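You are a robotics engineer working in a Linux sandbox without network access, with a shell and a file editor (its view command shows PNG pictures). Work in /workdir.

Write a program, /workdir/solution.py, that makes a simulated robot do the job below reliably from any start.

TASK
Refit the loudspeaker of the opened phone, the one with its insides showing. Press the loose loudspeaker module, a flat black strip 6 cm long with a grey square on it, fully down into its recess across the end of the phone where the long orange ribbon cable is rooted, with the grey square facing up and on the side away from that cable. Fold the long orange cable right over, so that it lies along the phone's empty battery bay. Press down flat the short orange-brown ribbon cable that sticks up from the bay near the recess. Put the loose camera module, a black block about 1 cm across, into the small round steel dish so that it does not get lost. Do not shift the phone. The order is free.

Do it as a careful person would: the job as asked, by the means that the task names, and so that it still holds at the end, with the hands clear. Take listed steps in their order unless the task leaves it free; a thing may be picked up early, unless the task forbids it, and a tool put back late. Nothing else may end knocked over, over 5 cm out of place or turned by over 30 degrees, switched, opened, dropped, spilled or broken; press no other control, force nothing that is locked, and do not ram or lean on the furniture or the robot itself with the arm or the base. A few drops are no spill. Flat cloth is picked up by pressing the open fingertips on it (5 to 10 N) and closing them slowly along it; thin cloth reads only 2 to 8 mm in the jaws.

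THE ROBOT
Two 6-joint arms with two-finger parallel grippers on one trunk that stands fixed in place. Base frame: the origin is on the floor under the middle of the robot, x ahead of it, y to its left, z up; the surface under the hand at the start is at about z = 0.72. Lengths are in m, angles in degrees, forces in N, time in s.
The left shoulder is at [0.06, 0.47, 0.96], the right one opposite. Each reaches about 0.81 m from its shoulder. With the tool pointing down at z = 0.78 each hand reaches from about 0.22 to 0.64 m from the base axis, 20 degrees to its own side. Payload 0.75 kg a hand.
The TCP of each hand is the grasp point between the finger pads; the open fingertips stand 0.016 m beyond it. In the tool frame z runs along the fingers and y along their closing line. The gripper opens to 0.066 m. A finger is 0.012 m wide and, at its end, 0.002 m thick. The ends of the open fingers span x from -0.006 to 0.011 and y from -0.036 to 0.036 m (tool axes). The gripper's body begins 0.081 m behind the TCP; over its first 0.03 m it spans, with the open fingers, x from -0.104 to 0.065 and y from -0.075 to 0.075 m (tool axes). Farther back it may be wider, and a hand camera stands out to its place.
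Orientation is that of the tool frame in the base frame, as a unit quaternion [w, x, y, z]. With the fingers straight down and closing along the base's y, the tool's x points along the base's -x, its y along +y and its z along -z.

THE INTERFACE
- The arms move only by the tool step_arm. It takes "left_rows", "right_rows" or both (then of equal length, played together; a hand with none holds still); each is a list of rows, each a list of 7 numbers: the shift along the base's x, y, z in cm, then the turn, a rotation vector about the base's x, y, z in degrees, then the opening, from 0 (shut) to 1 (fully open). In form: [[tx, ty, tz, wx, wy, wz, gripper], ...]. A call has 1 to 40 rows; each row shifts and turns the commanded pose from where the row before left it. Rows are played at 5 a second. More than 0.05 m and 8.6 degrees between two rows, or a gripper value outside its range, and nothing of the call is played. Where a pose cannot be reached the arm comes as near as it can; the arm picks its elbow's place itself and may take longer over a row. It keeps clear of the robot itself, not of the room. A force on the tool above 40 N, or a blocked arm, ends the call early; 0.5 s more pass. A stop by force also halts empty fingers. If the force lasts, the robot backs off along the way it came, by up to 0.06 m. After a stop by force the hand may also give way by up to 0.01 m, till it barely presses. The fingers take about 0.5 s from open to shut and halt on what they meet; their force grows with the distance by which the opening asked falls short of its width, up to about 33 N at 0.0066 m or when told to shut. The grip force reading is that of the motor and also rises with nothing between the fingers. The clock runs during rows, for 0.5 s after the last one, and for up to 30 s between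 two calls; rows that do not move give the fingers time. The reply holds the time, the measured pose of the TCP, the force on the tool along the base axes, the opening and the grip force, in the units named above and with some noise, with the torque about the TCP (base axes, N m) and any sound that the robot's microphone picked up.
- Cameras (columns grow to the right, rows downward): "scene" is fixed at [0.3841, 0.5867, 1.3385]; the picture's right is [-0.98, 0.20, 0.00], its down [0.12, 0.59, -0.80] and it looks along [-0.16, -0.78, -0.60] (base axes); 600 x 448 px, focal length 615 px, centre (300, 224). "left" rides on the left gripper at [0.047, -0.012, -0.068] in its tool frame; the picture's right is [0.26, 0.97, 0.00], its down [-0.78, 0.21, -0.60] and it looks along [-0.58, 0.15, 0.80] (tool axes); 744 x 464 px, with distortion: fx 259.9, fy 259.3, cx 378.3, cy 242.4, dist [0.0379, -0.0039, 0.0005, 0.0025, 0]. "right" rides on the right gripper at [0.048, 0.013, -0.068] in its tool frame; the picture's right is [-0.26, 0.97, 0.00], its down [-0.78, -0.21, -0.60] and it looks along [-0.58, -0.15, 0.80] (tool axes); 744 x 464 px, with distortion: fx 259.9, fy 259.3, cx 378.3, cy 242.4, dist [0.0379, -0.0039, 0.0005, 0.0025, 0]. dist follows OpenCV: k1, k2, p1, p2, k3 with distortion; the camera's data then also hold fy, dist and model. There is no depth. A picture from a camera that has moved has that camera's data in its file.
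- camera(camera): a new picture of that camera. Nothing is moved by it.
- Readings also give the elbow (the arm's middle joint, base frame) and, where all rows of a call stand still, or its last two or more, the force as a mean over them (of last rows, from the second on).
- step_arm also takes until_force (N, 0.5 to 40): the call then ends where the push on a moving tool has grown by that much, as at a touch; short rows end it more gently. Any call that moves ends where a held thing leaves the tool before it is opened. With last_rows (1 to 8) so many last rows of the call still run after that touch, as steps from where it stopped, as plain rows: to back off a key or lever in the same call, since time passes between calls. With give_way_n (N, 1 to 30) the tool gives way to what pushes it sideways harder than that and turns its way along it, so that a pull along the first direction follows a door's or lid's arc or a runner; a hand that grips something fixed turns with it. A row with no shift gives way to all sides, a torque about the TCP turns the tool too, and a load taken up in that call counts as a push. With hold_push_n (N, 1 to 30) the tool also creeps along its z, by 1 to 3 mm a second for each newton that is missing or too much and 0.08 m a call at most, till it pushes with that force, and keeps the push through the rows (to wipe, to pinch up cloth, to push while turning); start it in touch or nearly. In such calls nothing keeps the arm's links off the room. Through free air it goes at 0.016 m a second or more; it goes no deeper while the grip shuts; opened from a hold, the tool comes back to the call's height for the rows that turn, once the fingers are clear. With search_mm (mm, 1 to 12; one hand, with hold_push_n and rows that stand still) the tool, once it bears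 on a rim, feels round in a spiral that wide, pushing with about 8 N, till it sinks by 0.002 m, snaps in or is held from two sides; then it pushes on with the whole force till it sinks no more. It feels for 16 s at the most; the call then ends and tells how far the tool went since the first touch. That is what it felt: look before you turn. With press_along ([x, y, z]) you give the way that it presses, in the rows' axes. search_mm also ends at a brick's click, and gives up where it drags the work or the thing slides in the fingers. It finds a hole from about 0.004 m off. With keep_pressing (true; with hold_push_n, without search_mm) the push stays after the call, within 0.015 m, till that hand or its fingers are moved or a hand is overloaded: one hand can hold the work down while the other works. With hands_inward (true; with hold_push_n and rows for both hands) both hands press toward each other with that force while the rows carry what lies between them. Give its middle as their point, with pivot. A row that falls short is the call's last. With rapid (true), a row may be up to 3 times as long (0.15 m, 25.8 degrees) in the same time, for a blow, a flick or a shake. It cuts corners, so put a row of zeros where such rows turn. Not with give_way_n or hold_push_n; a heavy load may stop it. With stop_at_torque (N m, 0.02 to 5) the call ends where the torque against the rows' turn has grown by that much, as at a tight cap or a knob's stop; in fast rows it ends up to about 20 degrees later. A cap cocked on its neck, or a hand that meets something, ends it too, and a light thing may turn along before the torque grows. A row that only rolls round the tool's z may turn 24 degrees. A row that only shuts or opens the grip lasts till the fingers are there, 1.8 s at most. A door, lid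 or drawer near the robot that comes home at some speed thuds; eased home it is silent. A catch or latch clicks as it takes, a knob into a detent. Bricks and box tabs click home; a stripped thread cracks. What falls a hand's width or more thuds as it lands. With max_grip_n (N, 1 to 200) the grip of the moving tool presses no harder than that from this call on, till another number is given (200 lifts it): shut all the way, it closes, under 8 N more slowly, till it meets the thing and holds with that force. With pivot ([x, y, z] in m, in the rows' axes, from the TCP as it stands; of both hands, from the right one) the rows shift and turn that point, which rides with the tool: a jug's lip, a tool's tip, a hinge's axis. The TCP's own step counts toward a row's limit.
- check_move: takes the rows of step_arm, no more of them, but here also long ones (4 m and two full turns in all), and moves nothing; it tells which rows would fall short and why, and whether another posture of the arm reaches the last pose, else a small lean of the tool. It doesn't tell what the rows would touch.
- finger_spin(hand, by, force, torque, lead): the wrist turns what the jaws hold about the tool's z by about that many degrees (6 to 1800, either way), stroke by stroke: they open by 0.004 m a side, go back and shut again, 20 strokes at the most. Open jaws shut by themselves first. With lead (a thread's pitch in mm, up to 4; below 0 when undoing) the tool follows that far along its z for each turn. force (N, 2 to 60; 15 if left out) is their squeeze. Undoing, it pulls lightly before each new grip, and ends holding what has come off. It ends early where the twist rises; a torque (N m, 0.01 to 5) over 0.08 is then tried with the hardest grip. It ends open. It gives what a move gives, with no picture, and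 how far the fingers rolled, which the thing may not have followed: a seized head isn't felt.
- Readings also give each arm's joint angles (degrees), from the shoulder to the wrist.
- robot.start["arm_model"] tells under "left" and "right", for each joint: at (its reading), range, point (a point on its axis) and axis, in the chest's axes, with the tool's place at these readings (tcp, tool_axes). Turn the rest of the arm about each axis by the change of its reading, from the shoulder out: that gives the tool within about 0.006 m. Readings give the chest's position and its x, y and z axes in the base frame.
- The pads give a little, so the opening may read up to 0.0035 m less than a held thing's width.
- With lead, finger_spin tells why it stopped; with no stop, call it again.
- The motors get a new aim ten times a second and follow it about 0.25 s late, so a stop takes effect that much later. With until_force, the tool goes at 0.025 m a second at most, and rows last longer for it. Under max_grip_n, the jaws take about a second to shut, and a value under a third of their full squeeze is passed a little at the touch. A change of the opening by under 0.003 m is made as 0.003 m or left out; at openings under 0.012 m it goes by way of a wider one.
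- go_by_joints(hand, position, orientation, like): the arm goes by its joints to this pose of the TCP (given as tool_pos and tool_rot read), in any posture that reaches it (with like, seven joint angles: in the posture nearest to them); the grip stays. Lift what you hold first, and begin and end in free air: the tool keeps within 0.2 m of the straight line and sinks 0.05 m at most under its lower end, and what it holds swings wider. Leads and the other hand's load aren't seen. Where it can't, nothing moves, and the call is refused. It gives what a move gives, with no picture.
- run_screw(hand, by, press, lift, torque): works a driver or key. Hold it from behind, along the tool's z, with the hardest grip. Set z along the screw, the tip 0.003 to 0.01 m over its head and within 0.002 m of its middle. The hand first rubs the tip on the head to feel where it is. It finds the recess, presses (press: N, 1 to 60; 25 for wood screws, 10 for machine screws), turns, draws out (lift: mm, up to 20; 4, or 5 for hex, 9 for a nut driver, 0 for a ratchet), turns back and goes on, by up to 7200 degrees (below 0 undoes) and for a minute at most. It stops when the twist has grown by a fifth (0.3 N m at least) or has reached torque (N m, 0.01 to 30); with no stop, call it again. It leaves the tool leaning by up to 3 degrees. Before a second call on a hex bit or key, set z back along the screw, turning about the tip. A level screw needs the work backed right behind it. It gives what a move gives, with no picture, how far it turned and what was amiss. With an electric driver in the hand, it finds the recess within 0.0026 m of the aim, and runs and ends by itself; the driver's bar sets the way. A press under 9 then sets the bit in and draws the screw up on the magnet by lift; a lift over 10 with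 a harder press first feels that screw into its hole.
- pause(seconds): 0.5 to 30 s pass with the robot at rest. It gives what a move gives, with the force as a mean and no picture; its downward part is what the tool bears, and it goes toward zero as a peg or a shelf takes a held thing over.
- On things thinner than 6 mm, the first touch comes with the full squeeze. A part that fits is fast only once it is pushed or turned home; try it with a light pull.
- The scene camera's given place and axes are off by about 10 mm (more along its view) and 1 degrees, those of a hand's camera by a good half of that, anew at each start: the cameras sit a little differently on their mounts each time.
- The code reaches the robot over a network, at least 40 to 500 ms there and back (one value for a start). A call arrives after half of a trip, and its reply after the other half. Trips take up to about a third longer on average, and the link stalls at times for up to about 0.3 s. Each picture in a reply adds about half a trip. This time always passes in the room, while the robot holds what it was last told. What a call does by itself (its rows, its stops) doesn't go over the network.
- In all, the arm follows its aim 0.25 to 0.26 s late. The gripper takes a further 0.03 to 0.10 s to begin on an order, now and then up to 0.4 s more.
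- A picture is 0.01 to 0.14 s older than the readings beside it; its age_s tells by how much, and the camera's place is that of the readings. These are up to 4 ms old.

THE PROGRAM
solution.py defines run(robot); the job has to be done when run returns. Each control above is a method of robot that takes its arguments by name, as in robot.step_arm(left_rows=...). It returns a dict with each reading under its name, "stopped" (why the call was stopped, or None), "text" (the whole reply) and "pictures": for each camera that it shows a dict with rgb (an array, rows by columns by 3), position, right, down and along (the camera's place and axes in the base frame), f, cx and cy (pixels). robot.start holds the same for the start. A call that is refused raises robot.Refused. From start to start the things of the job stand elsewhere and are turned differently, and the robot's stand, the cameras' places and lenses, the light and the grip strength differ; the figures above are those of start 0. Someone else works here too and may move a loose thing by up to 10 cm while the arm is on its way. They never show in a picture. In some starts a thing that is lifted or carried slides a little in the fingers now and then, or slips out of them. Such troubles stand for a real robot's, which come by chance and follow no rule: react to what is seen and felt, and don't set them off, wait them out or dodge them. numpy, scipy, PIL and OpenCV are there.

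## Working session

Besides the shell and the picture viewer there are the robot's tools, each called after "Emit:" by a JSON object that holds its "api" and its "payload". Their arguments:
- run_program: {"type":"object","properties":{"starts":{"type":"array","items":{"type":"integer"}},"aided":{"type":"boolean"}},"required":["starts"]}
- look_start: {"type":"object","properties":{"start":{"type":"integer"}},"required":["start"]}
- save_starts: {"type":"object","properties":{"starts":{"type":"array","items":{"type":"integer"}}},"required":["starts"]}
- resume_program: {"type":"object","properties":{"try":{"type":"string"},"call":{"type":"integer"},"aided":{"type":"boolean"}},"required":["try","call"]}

Start 0 reads:
time_s: 0.0
left_tool_pos: [0.3758, 0.1832, 0.9871]
left_tool_rot: [-0.003, 0.0, 1.0, 0.005]
left_ft_force: [0.0, 0.0, 0.1]
left_ft_torque: [-0.01, 0.07, 0.01]
left_gripper_width: 0.0661
left_grip_force: 0.0
left_joint angles: [42.3, 14.6, 0.0, 84.8, -0.1, 81.4, 42.2]
left_elbow: [0.1589, 0.381, 1.2349]
right_tool_pos: [0.3763, -0.1824, 0.9786]
right_tool_rot: [-0.004, -0.001, 1.0, -0.004]
right_ft_force: [-1.0, -0.2, -0.1]
right_ft_torque: [0.03, -0.05, 0.02]
right_gripper_width: 0.0661
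right_grip_force: 0.1
right_joint angles: [42.3, 15.0, 0.0, 85.7, 0.0, 80.0, 42.2]
right_elbow: [0.16, -0.379, 1.2339]
chest position: [0.0, 0.0, 0.9599]
chest axes: [[1.0, -0.0002, 0.0], [0.0002, 1.0, 0.0], [0.0, 0.0, 1.0]]
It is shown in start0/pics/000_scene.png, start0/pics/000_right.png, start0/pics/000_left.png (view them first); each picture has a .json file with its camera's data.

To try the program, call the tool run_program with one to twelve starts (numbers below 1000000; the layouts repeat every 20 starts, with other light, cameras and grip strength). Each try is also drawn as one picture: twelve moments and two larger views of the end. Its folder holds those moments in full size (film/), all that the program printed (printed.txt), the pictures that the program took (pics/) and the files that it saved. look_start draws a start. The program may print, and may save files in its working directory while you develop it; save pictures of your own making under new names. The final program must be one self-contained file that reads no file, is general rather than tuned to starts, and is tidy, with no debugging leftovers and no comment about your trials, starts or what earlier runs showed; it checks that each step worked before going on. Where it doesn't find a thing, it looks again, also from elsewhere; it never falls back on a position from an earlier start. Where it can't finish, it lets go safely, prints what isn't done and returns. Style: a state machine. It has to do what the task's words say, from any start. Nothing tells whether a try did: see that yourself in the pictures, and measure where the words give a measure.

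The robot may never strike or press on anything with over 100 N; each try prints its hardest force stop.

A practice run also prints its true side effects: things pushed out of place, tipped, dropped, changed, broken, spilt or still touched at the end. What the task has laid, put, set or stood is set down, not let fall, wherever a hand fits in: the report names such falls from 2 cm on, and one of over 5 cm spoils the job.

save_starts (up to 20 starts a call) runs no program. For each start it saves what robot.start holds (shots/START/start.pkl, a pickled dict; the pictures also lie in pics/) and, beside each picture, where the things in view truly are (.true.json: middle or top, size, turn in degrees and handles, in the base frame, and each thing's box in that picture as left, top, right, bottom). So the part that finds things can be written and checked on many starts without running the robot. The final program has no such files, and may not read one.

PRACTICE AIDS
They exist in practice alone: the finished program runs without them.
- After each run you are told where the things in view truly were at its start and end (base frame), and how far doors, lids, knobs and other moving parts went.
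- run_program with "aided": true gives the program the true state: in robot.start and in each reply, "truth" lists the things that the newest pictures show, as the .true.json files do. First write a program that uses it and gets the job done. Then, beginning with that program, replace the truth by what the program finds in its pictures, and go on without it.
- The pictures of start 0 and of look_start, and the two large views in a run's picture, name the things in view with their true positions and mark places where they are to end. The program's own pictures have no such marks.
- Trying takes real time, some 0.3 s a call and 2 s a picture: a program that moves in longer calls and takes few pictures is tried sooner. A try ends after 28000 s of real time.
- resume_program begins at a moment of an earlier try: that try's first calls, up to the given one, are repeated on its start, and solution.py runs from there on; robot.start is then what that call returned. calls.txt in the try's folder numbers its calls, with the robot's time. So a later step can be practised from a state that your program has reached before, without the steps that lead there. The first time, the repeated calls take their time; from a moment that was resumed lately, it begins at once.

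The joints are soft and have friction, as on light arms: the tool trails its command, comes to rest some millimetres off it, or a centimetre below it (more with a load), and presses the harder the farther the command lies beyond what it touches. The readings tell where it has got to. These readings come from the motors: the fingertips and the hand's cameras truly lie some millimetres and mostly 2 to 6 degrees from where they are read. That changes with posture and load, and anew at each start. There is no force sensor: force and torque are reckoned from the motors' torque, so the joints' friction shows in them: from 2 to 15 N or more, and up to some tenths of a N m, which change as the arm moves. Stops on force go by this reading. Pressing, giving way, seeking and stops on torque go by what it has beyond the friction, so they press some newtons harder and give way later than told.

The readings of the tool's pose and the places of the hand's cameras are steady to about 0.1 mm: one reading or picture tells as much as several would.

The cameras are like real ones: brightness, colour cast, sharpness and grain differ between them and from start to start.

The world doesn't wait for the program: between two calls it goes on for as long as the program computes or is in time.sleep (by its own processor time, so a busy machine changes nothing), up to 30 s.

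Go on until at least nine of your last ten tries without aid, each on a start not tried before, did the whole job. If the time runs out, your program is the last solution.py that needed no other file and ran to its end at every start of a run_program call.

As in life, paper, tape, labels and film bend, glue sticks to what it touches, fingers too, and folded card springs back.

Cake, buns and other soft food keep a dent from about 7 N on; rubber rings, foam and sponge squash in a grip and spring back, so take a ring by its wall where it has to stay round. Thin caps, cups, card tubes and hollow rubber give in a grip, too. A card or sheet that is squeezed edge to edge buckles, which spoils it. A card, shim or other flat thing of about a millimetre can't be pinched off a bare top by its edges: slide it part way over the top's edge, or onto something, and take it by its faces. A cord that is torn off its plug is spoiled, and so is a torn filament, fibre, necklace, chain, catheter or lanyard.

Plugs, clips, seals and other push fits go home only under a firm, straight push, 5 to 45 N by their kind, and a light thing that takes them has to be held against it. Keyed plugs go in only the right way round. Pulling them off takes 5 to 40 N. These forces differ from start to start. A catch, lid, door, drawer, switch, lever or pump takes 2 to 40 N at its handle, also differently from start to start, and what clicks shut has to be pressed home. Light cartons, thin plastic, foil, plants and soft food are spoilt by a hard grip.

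```bash
cd /workdir; ls -laR . | head -50; cat start0/pics/*.json; nproc; free -g; python3 -c "import cv2, numpy, scipy; print(cv2.__version__, numpy.__version__, scipy.__version__)"; pip list 2>/dev/null
```

```text
.:
total 16
drwxr-xr-x  4 agent agent 4096 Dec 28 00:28 .
drwxr-xr-x 22 root  root  4096 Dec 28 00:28 ..
drwxr-xr-x  2 agent agent 4096 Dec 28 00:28 pics
drwxr-xr-x  3 agent agent 4096 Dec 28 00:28 start0

./pics:
total 8
drwxr-xr-x 2 agent agent 4096 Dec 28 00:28 .
drwxr-xr-x 4 agent agent 4096 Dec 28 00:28 ..

./start0:
total 12
drwxr-xr-x 3 agent agent 4096 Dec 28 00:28 .
drwxr-xr-x 4 agent agent 4096 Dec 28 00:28 ..
drwxr-xr-x 2 agent agent 4096 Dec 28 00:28 pics

./start0/pics:
total 1384
drwxr-xr-x 2 agent agent   4096 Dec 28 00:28 .
drwxr-xr-x 3 agent agent   4096 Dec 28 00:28 ..
-rw-r--r-- 1 agent agent    275 Jan  1  1970 000_left.json
-rw-r--r-- 1 agent agent 484943 Jan  1  1970 000_left.png
-rw-r--r-- 1 agent agent    279 Jan  1  1970 000_right.json
-rw-r--r-- 1 agent agent 517628 Jan  1  1970 000_right.png
-rw-r--r-- 1 agent agent    197 Jan  1  1970 000_scene.json
-rw-r--r-- 1 agent agent 386971 Jan  1  1970 000_scene.png
{"position": [0.3285, 0.1699, 1.055], "right": [-0.2562, 0.9665, 0.0128], "down": [0.7796, 0.1988, 0.5939], "along": [0.5714, 0.1621, -0.8045], "f": 259.9, "cx": 378.3, "cy": 242.4, "fy": 259.3, "dist": [0.0379, -0.0039, 0.0005, 0.0025, 0], "model": "radial", "age_s": 0.034}{"position": [0.3304, -0.1694, 1.0461], "right": [0.2541, 0.9671, -0.0096], "down": [0.7807, -0.1992, 0.5922], "along": [0.5709, -0.1581, -0.8057], "f": 259.9, "cx": 378.3, "cy": 242.4, "fy": 259.3, "dist": [0.0379, -0.0039, 0.0005, 0.0025, 0], "model": "radial", "age_s": 0.013}{"position": [0.3841, 0.5867, 1.3385], "right": [-0.9794, 0.2018, 0.0], "down":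 [0.1216, 0.5901, -0.7982], "along": [-0.161, -0.7817, -0.6024], "f": 615.4, "cx": 300.0, "cy": 224.0, "age_s": 0.103}2
               total        used        free      shared  buff/cache   available
Mem:               3           0           3           0           0           3
Swap:              0           0           0
4.12.0 2.3.5 1.16.1
```

View /workdir/start0/pics/000_scene.png

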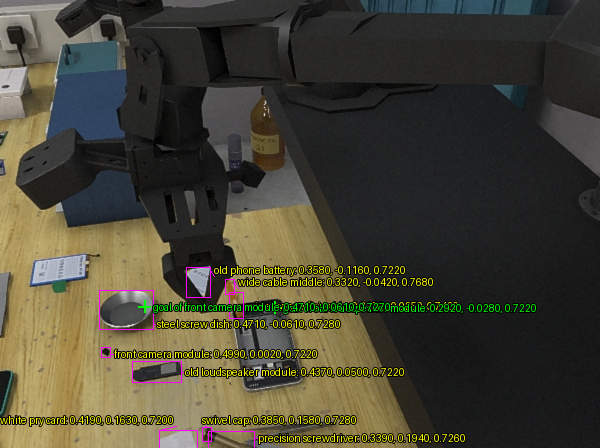

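View /workdir/start0/pics/000_right.png

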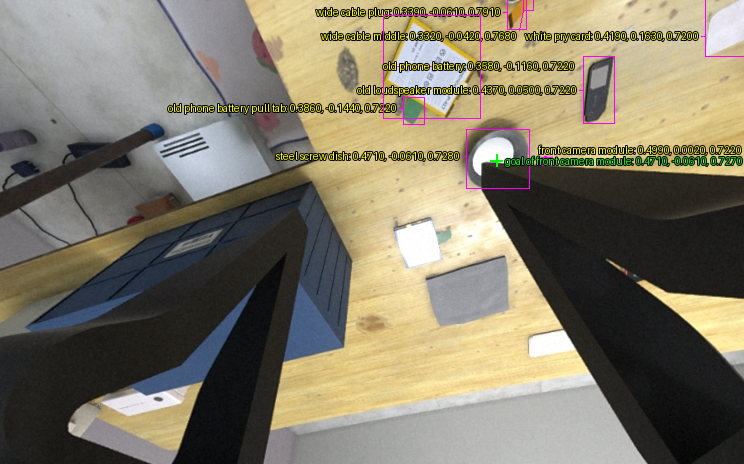

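View /workdir/start0/pics/000_left.png

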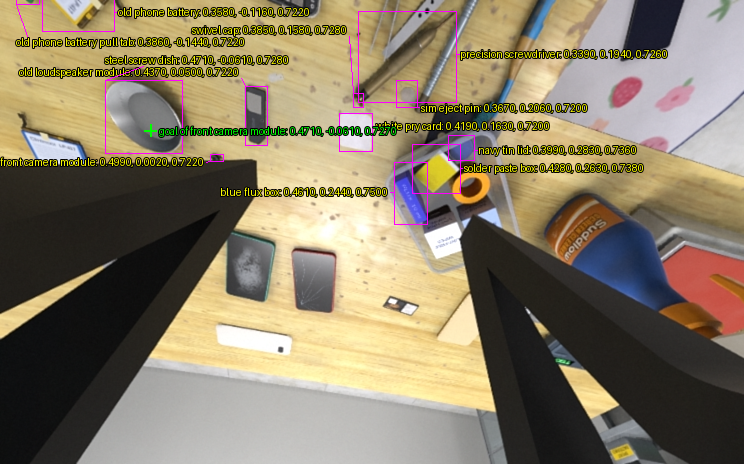

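Emit:
{"api": "save_starts", "payload": {"starts": [0,1,2,3,4,5,6,7,8,9,10,11,12,13,14,15,16,17,18,19]}}

```text
shots/0: start.pkl, pics/000_scene.true.json, pics/000_right.true.json, pics/000_left.true.json
shots/1: start.pkl, pics/000_scene.true.json, pics/000_right.true.json, pics/000_left.true.json
shots/2: start.pkl, pics/000_scene.true.json, pics/000_right.true.json, pics/000_left.true.json
shots/3: start.pkl, pics/000_scene.true.json, pics/000_right.true.json, pics/000_left.true.json
shots/4: start.pkl, pics/000_scene.true.json, pics/000_right.true.json, pics/000_left.true.json
shots/5: start.pkl, pics/000_scene.true.json, pics/000_right.true.json, pics/000_left.true.json
shots/6: start.pkl, pics/000_scene.true.json, pics/000_right.true.json, pics/000_left.true.json
shots/7: start.pkl, pics/000_scene.true.json, pics/000_right.true.json, pics/000_left.true.json
shots/8: start.pkl, pics/000_scene.true.json, pics/000_right.true.json, pics/000_left.true.json
shots/9: start.pkl, pics/000_scene.true.json, pics/000_right.true.json, pics/000_left.true.json
shots/10: start.pkl, pics/000_scene.true.json, pics/000_right.true.json, pics/000_left.true.json
shots/11: start.pkl, pics/000_scene.true.json, pics/000_right.true.json, pics/000_left.true.json
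shots/12: start.pkl, pics/000_scene.true.json, pics/000_right.true.json, pics/000_left.true.json
shots/13: start.pkl, pics/000_scene.true.json, pics/000_right.true.json, pics/000_left.true.json
shots/14: start.pkl, pics/000_scene.true.json, pics/000_right.true.json, pics/000_left.true.json
shots/15: start.pkl, pics/000_scene.true.json, pics/000_right.true.json, pics/000_left.true.json
shots/16: start.pkl, pics/000_scene.true.json, pics/000_right.true.json, pics/000_left.true.json
shots/17: start.pkl, pics/000_scene.true.json, pics/000_right.true.json, pics/000_left.true.json
shots/18: start.pkl, pics/000_scene.true.json, pics/000_right.true.json, pics/000_left.true.json
shots/19: start.pkl, pics/000_scene.true.json, pics/000_right.true.json, pics/000_left.true.json
```

```bash
cd /workdir; ls -R shots/0; cat shots/0/pics/000_scene.true.json; echo; cat shots/0/pics/000_left.true.json; echo; python3 -c "
import pickle
d=pickle.load(open('shots/0/start.pkl','rb'))
for k,v in d.items():
    if k=='pictures':
        for c,p in v.items(): print(c,{a:(b if a!='rgb' else b.shape) for a,b in p.items()})
    else: print(k,repr(v))
"
```

```text
shots/0:
pics
start.pkl

shots/0/pics:
000_left.json
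000_left.png
000_left.true.json
000_right.json
000_right.png
000_right.true.json
000_scene.json
000_scene.png
000_scene.true.json
{"time_s": 0.0, "things": [{"name": "old loudspeaker module", "centre": [0.437, 0.05, 0.722], "size": [0.021, 0.059, 0.003], "yaw": -90.0, "tilt": 0, "foot_top_z": [0.72, 0.723], "box": [132, 361, 181, 382]}, {"name": "phone speaker seat", "top": [0.292, -0.028, 0.722], "size": [0.023, 0.062], "yaw": -92.0}, {"name": "wide orange flat cable", "centre": [0.325, -0.025, 0.742], "moves": "turns", "axis": [-0.99, -0.13, 0.0], "pivot": [0.321, -0.017, 0.727], "now": 60.0, "shut_open": [0.0, 180.0], "box": [229, 292, 243, 318]}, {"name": "front camera module", "centre": [0.499, 0.002, 0.722], "size": [0.012, 0.008, 0.004], "yaw": -49.0, "tilt": 0, "foot_top_z": [0.72, 0.724], "box": [101, 347, 110, 357]}, {"name": "steel screw dish", "centre": [0.471, -0.061, 0.728], "size": [0.072, 0.07, 0.016], "yaw": -14.0, "tilt": 0, "foot_top_z": [0.72, 0.736], "box": [99, 290, 153, 329]}, {"name": "wide cable plug", "centre": [0.339, -0.061, 0.791], "moves": "turns", "axis": [-0.97, -0.2, 0.14], "pivot": [0.335, -0.049, 0.779], "now": -11.0, "shut_open": [-25.0, 1.0]}, {"name": "wide cable middle", "centre": [0.332, -0.042, 0.768], "moves": "turns", "axis": [-0.97, -0.2, 0.14], "pivot": [0.328, -0.034, 0.758], "now": -7.1, "shut_open": [-25.0, 1.0], "box": [225, 279, 234, 294]}, {"name": "old phone battery pull tab", "centre": [0.386, -0.144, 0.722], "moves": "turns", "axis": [-0.71, -0.7, 0.0], "pivot": [0.377, -0.138, 0.724], "now": -9.0, "shut_open": [-9.0, 180.0]}, {"name": "swivel cap", "centre": [0.385, 0.158, 0.728], "moves": "turns", "axis": [0.8, -0.6, 0.02], "pivot": [0.387, 0.157, 0.728], "now": 0.0, "shut_open": [0.0, 360.0], "box": [202, 427, 211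, 441]}, {"name": "blue flux box", "centre": [0.461, 0.244, 0.75], "size": [0.015, 0.062, 0.05], "yaw": -46.0, "tilt": 0, "foot_top_z": [0.724, 0.775]}, {"name": "precision screwdriver", "centre": [0.339, 0.194, 0.726], "size": [0.109, 0.012, 0.012], "yaw": -37.0, "tilt": 1, "foot_top_z": [0.719, 0.734], "box": [208, 431, 254, 448]}, {"name": "old phone battery", "centre": [0.358, -0.116, 0.722], "size": [0.081, 0.058, 0.004], "yaw": -136.0, "tilt": 0, "foot_top_z": [0.72, 0.724], "box": [186, 267, 210, 297]}, {"name": "sim eject pin", "centre": [0.367, 0.206, 0.72], "size": [0.027, 0.017, 0.001], "yaw": -90.0, "tilt": 0, "foot_top_z": [0.72, 0.721]}, {"name": "solder paste box", "centre": [0.428, 0.263, 0.738], "size": [0.034, 0.04, 0.026], "yaw": -115.0, "tilt": 0, "foot_top_z": [0.725, 0.751]}, {"name": "white pry card", "centre": [0.419, 0.163, 0.72], "size": [0.043, 0.042, 0.0], "yaw": -90.0, "tilt": 0, "foot_top_z": [0.72, 0.72], "box": [159, 430, 197, 448]}, {"name": "navy tin lid", "centre": [0.399, 0.283, 0.736], "size": [0.027, 0.026, 0.007], "yaw": -90.0, "tilt": 0, "foot_top_z": [0.732, 0.739]}]}
{"time_s": 0.0, "things": [{"name": "old loudspeaker module", "centre": [0.437, 0.05, 0.722], "size": [0.021, 0.059, 0.003], "yaw": -90.0, "tilt": 0, "foot_top_z": [0.72, 0.723], "box": [245, 86, 267, 145]}, {"name": "phone speaker seat", "top": [0.292, -0.028, 0.722], "size": [0.023, 0.062], "yaw": -92.0}, {"name": "wide orange flat cable", "centre": [0.325, -0.025, 0.742], "moves": "turns", "axis": [-0.99, -0.13, 0.0], "pivot": [0.321, -0.017, 0.727], "now": 60.0, "shut_open": [0.0, 180.0]}, {"name": "front camera module", "centre": [0.499, 0.002, 0.722], "size": [0.012, 0.008, 0.004], "yaw": -49.0, "tilt": 0, "foot_top_z": [0.72, 0.724], "box": [210, 154, 223, 161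]}, {"name": "steel screw dish", "centre": [0.471, -0.061, 0.728], "size": [0.072, 0.07, 0.016], "yaw": -14.0, "tilt": 0, "foot_top_z": [0.72, 0.736], "box": [105, 80, 182, 153]}, {"name": "wide cable plug", "centre": [0.339, -0.061, 0.791], "moves": "turns", "axis": [-0.97, -0.2, 0.14], "pivot": [0.335, -0.049, 0.779], "now": -11.0, "shut_open": [-25.0, 1.0]}, {"name": "wide cable middle", "centre": [0.332, -0.042, 0.768], "moves": "turns", "axis": [-0.97, -0.2, 0.14], "pivot": [0.328, -0.034, 0.758], "now": -7.1, "shut_open": [-25.0, 1.0]}, {"name": "old phone battery pull tab", "centre": [0.386, -0.144, 0.722], "moves": "turns", "axis": [-0.71, -0.7, 0.0], "pivot": [0.377, -0.138, 0.724], "now": -9.0, "shut_open": [-9.0, 180.0], "box": [16, -10, 39, 4]}, {"name": "swivel cap", "centre": [0.385, 0.158, 0.728], "moves": "turns", "axis": [0.8, -0.6, 0.02], "pivot": [0.387, 0.157, 0.728], "now": 0.0, "shut_open": [0.0, 360.0], "box": [353, 93, 363, 107]}, {"name": "blue flux box", "centre": [0.461, 0.244, 0.75], "size": [0.015, 0.062, 0.05], "yaw": -46.0, "tilt": 0, "foot_top_z": [0.724, 0.775], "box": [394, 162, 427, 224]}, {"name": "precision screwdriver", "centre": [0.339, 0.194, 0.726], "size": [0.109, 0.012, 0.012], "yaw": -37.0, "tilt": 1, "foot_top_z": [0.719, 0.734], "box": [358, 11, 456, 102]}, {"name": "old phone battery", "centre": [0.358, -0.116, 0.722], "size": [0.081, 0.058, 0.004], "yaw": -136.0, "tilt": 0, "foot_top_z": [0.72, 0.724], "box": [42, -9, 114, 31]}, {"name": "sim eject pin", "centre": [0.367, 0.206, 0.72], "size": [0.027, 0.017, 0.001], "yaw": -90.0, "tilt": 0, "foot_top_z": [0.72, 0.721], "box": [396, 80, 417, 107]}, {"name": "solder paste box", "centre": [0.428, 0.263, 0.738], "size": [0.034, 0.04, 0.026], "yaw": -115.0, "tilt": 0, "foot_top_z":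 [0.725, 0.751], "box": [412, 144, 460, 193]}, {"name": "white pry card", "centre": [0.419, 0.163, 0.72], "size": [0.043, 0.042, 0.0], "yaw": -90.0, "tilt": 0, "foot_top_z": [0.72, 0.72], "box": [339, 113, 372, 151]}, {"name": "navy tin lid", "centre": [0.399, 0.283, 0.736], "size": [0.027, 0.026, 0.007], "yaw": -90.0, "tilt": 0, "foot_top_z": [0.732, 0.739], "box": [448, 135, 474, 160]}]}
stopped None
text 'time_s: 0.0\nleft_tool_pos: [0.3758, 0.1832, 0.9871]\nleft_tool_rot: [-0.003, 0.0, 1.0, 0.005]\nleft_ft_force: [0.0, 0.0, 0.1]\nleft_ft_torque: [-0.01, 0.07, 0.01]\nleft_gripper_width: 0.0661\nleft_grip_force: 0.0\nleft_joint angles: [42.3, 14.6, 0.0, 84.8, -0.1, 81.4, 42.2]\nleft_elbow: [0.1589, 0.381, 1.2349]\nright_tool_pos: [0.3763, -0.1824, 0.9786]\nright_tool_rot: [-0.004, -0.001, 1.0, -0.004]\nright_ft_force: [-1.0, -0.2, -0.1]\nright_ft_torque: [0.03, -0.05, 0.02]\nright_gripper_width: 0.0661\nright_grip_force: 0.1\nright_joint angles: [42.3, 15.0, 0.0, 85.7, 0.0, 80.0, 42.2]\nright_elbow: [0.16, -0.379, 1.2339]\nchest position: [0.0, 0.0, 0.9599]\nchest axes: [[1.0, -0.0002, 0.0], [0.0002, 1.0, 0.0], [0.0, 0.0, 1.0]]'
time_s 0.0
left_tool_pos [0.3758, 0.1832, 0.9871]
left_tool_rot [-0.003, 0.0, 1.0, 0.005]
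left_ft_force [0.0, 0.0, 0.1]
left_ft_torque [-0.01, 0.07, 0.01]
left_gripper_width 0.0661
left_grip_force 0.0
left_joint angles [42.3, 14.6, 0.0, 84.8, -0.1, 81.4, 42.2]
left_elbow [0.1589, 0.381, 1.2349]
right_tool_pos [0.3763, -0.1824, 0.9786]
right_tool_rot [-0.004, -0.001, 1.0, -0.004]
right_ft_force [-1.0, -0.2, -0.1]
right_ft_torque [0.03, -0.05, 0.02]
right_gripper_width 0.0661
right_grip_force 0.1
right_joint angles [42.3, 15.0, 0.0, 85.7, 0.0, 80.0, 42.2]
right_elbow [0.16, -0.379, 1.2339]
chest position [0.0, 0.0, 0.9599]
chest axes [[1.0, -0.0002, 0.0], [0.0002, 1.0, 0.0], [0.0, 0.0, 1.0]]
scene {'position': array([0.3841, 0.5867, 1.3385]), 'right': array([-0.9794,  0.2018,  0.    ]), 'down': array([ 0.1216,  0.5901, -0.7982]), 'along': array([-0.161 , -0.7817, -0.6024]), 'f': 615.4, 'cx': 300.0, 'cy': 224.0, 'age_s': 0.103, 'rgb': (448, 600, 3)}
right {'position': array([ 0.3304, -0.1694,  1.0461]), 'right': array([ 0.2541,  0.9671, -0.0096]), 'down': array([ 0.7807, -0.1992,  0.5922]), 'along': array([ 0.5709, -0.1581, -0.8057]), 'f': 259.9, 'cx': 378.3, 'cy': 242.4, 'fy': 259.3, 'dist': array([ 0.0379, -0.0039,  0.0005,  0.0025,  0.    ]), 'model': 'radial', 'age_s': 0.013, 'rgb': (464, 744, 3)}
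left {'position': array([0.3285, 0.1699, 1.055 ]), 'right': array([-0.2562,  0.9665,  0.0128]), 'down': array([0.7796, 0.1988, 0.5939]), 'along': array([ 0.5714,  0.1621, -0.8045]), 'f': 259.9, 'cx': 378.3, 'cy': 242.4, 'fy': 259.3, 'dist': array([ 0.0379, -0.0039,  0.0005,  0.0025,  0.    ]), 'model': 'radial', 'age_s': 0.034, 'rgb': (464, 744, 3)}
arm_model {'left': {'at': [42.27, 14.55, 0.0, 84.77, -0.12, 81.41, 42.23], 'range': [[-175.0, 175.0], [-104.0, 70.0], [0.0, 0.0], [2.0, 178.0], [-175.0, 175.0], [-105.0, 126.0], [-175.0, 175.0]], 'point': [[0.06, 0.47, -0.0481], [0.06, 0.47, 0.0], [0.06, 0.47, 0.0], [0.1584, 0.3805, 0.2754], [0.3045, 0.2478, 0.243], [0.3775, 0.1814, 0.2269], [0.3767, 0.1825, 0.1221]], 'axis': [[0.0, 0.0, -1.0], [0.6726, 0.74, 0.0], [0.0, 0.0, 0.0], [0.6726, 0.74, 0.0], [-0.7302, 0.6637, 0.1619], [0.6729, 0.7398, 0.0021], [0.008, -0.01, 0.9999]], 'slides': [False, False, False, False, False, False, False], 'tcp': [0.376, 0.1834, 0.0271], 'tool_axes': [[-1.0, 0.0003, 0.0072], [0.0003, 1.0, 0.01], [-0.0072, 0.01, -0.9999]]}, 'right': {'at': [42.31, 15.05, 0.0, 85.72, -0.05, 79.97, 42.19], 'range': [[-175.0, 175.0], [-104.0, 70.0], [0.0, 0.0], [2.0, 178.0], [-175.0, 175.0], [-105.0, 126.0], [-175.0, 175.0]], 'point': [[0.06, -0.47, -0.048], [0.06, -0.47, 0.0], [0.06, -0.47, 0.0], [0.1601, -0.3789, 0.2743], [0.3054, -0.2466, 0.2369], [0.3781, -0.1805, 0.2182], [0.3771, -0.1814, 0.1135]], 'axis': [[0.0, 0.0, 1.0], [-0.6732, 0.7395, 0.0], [0.0, 0.0, 0.0], [-0.6732, 0.7395, 0.0], [0.7265, 0.6613, -0.1868], [-0.6733, 0.7394, -0.0008], [-0.0089, -0.0093, -0.9999]], 'slides': [False, False, False, False, False, False, False], 'tcp': [0.3764, -0.1823, 0.0185], 'tool_axes': [[-1.0, -0.0014, 0.0081], [-0.0014, 1.0, -0.0093], [-0.0081, -0.0093, -0.9999]]}}
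```

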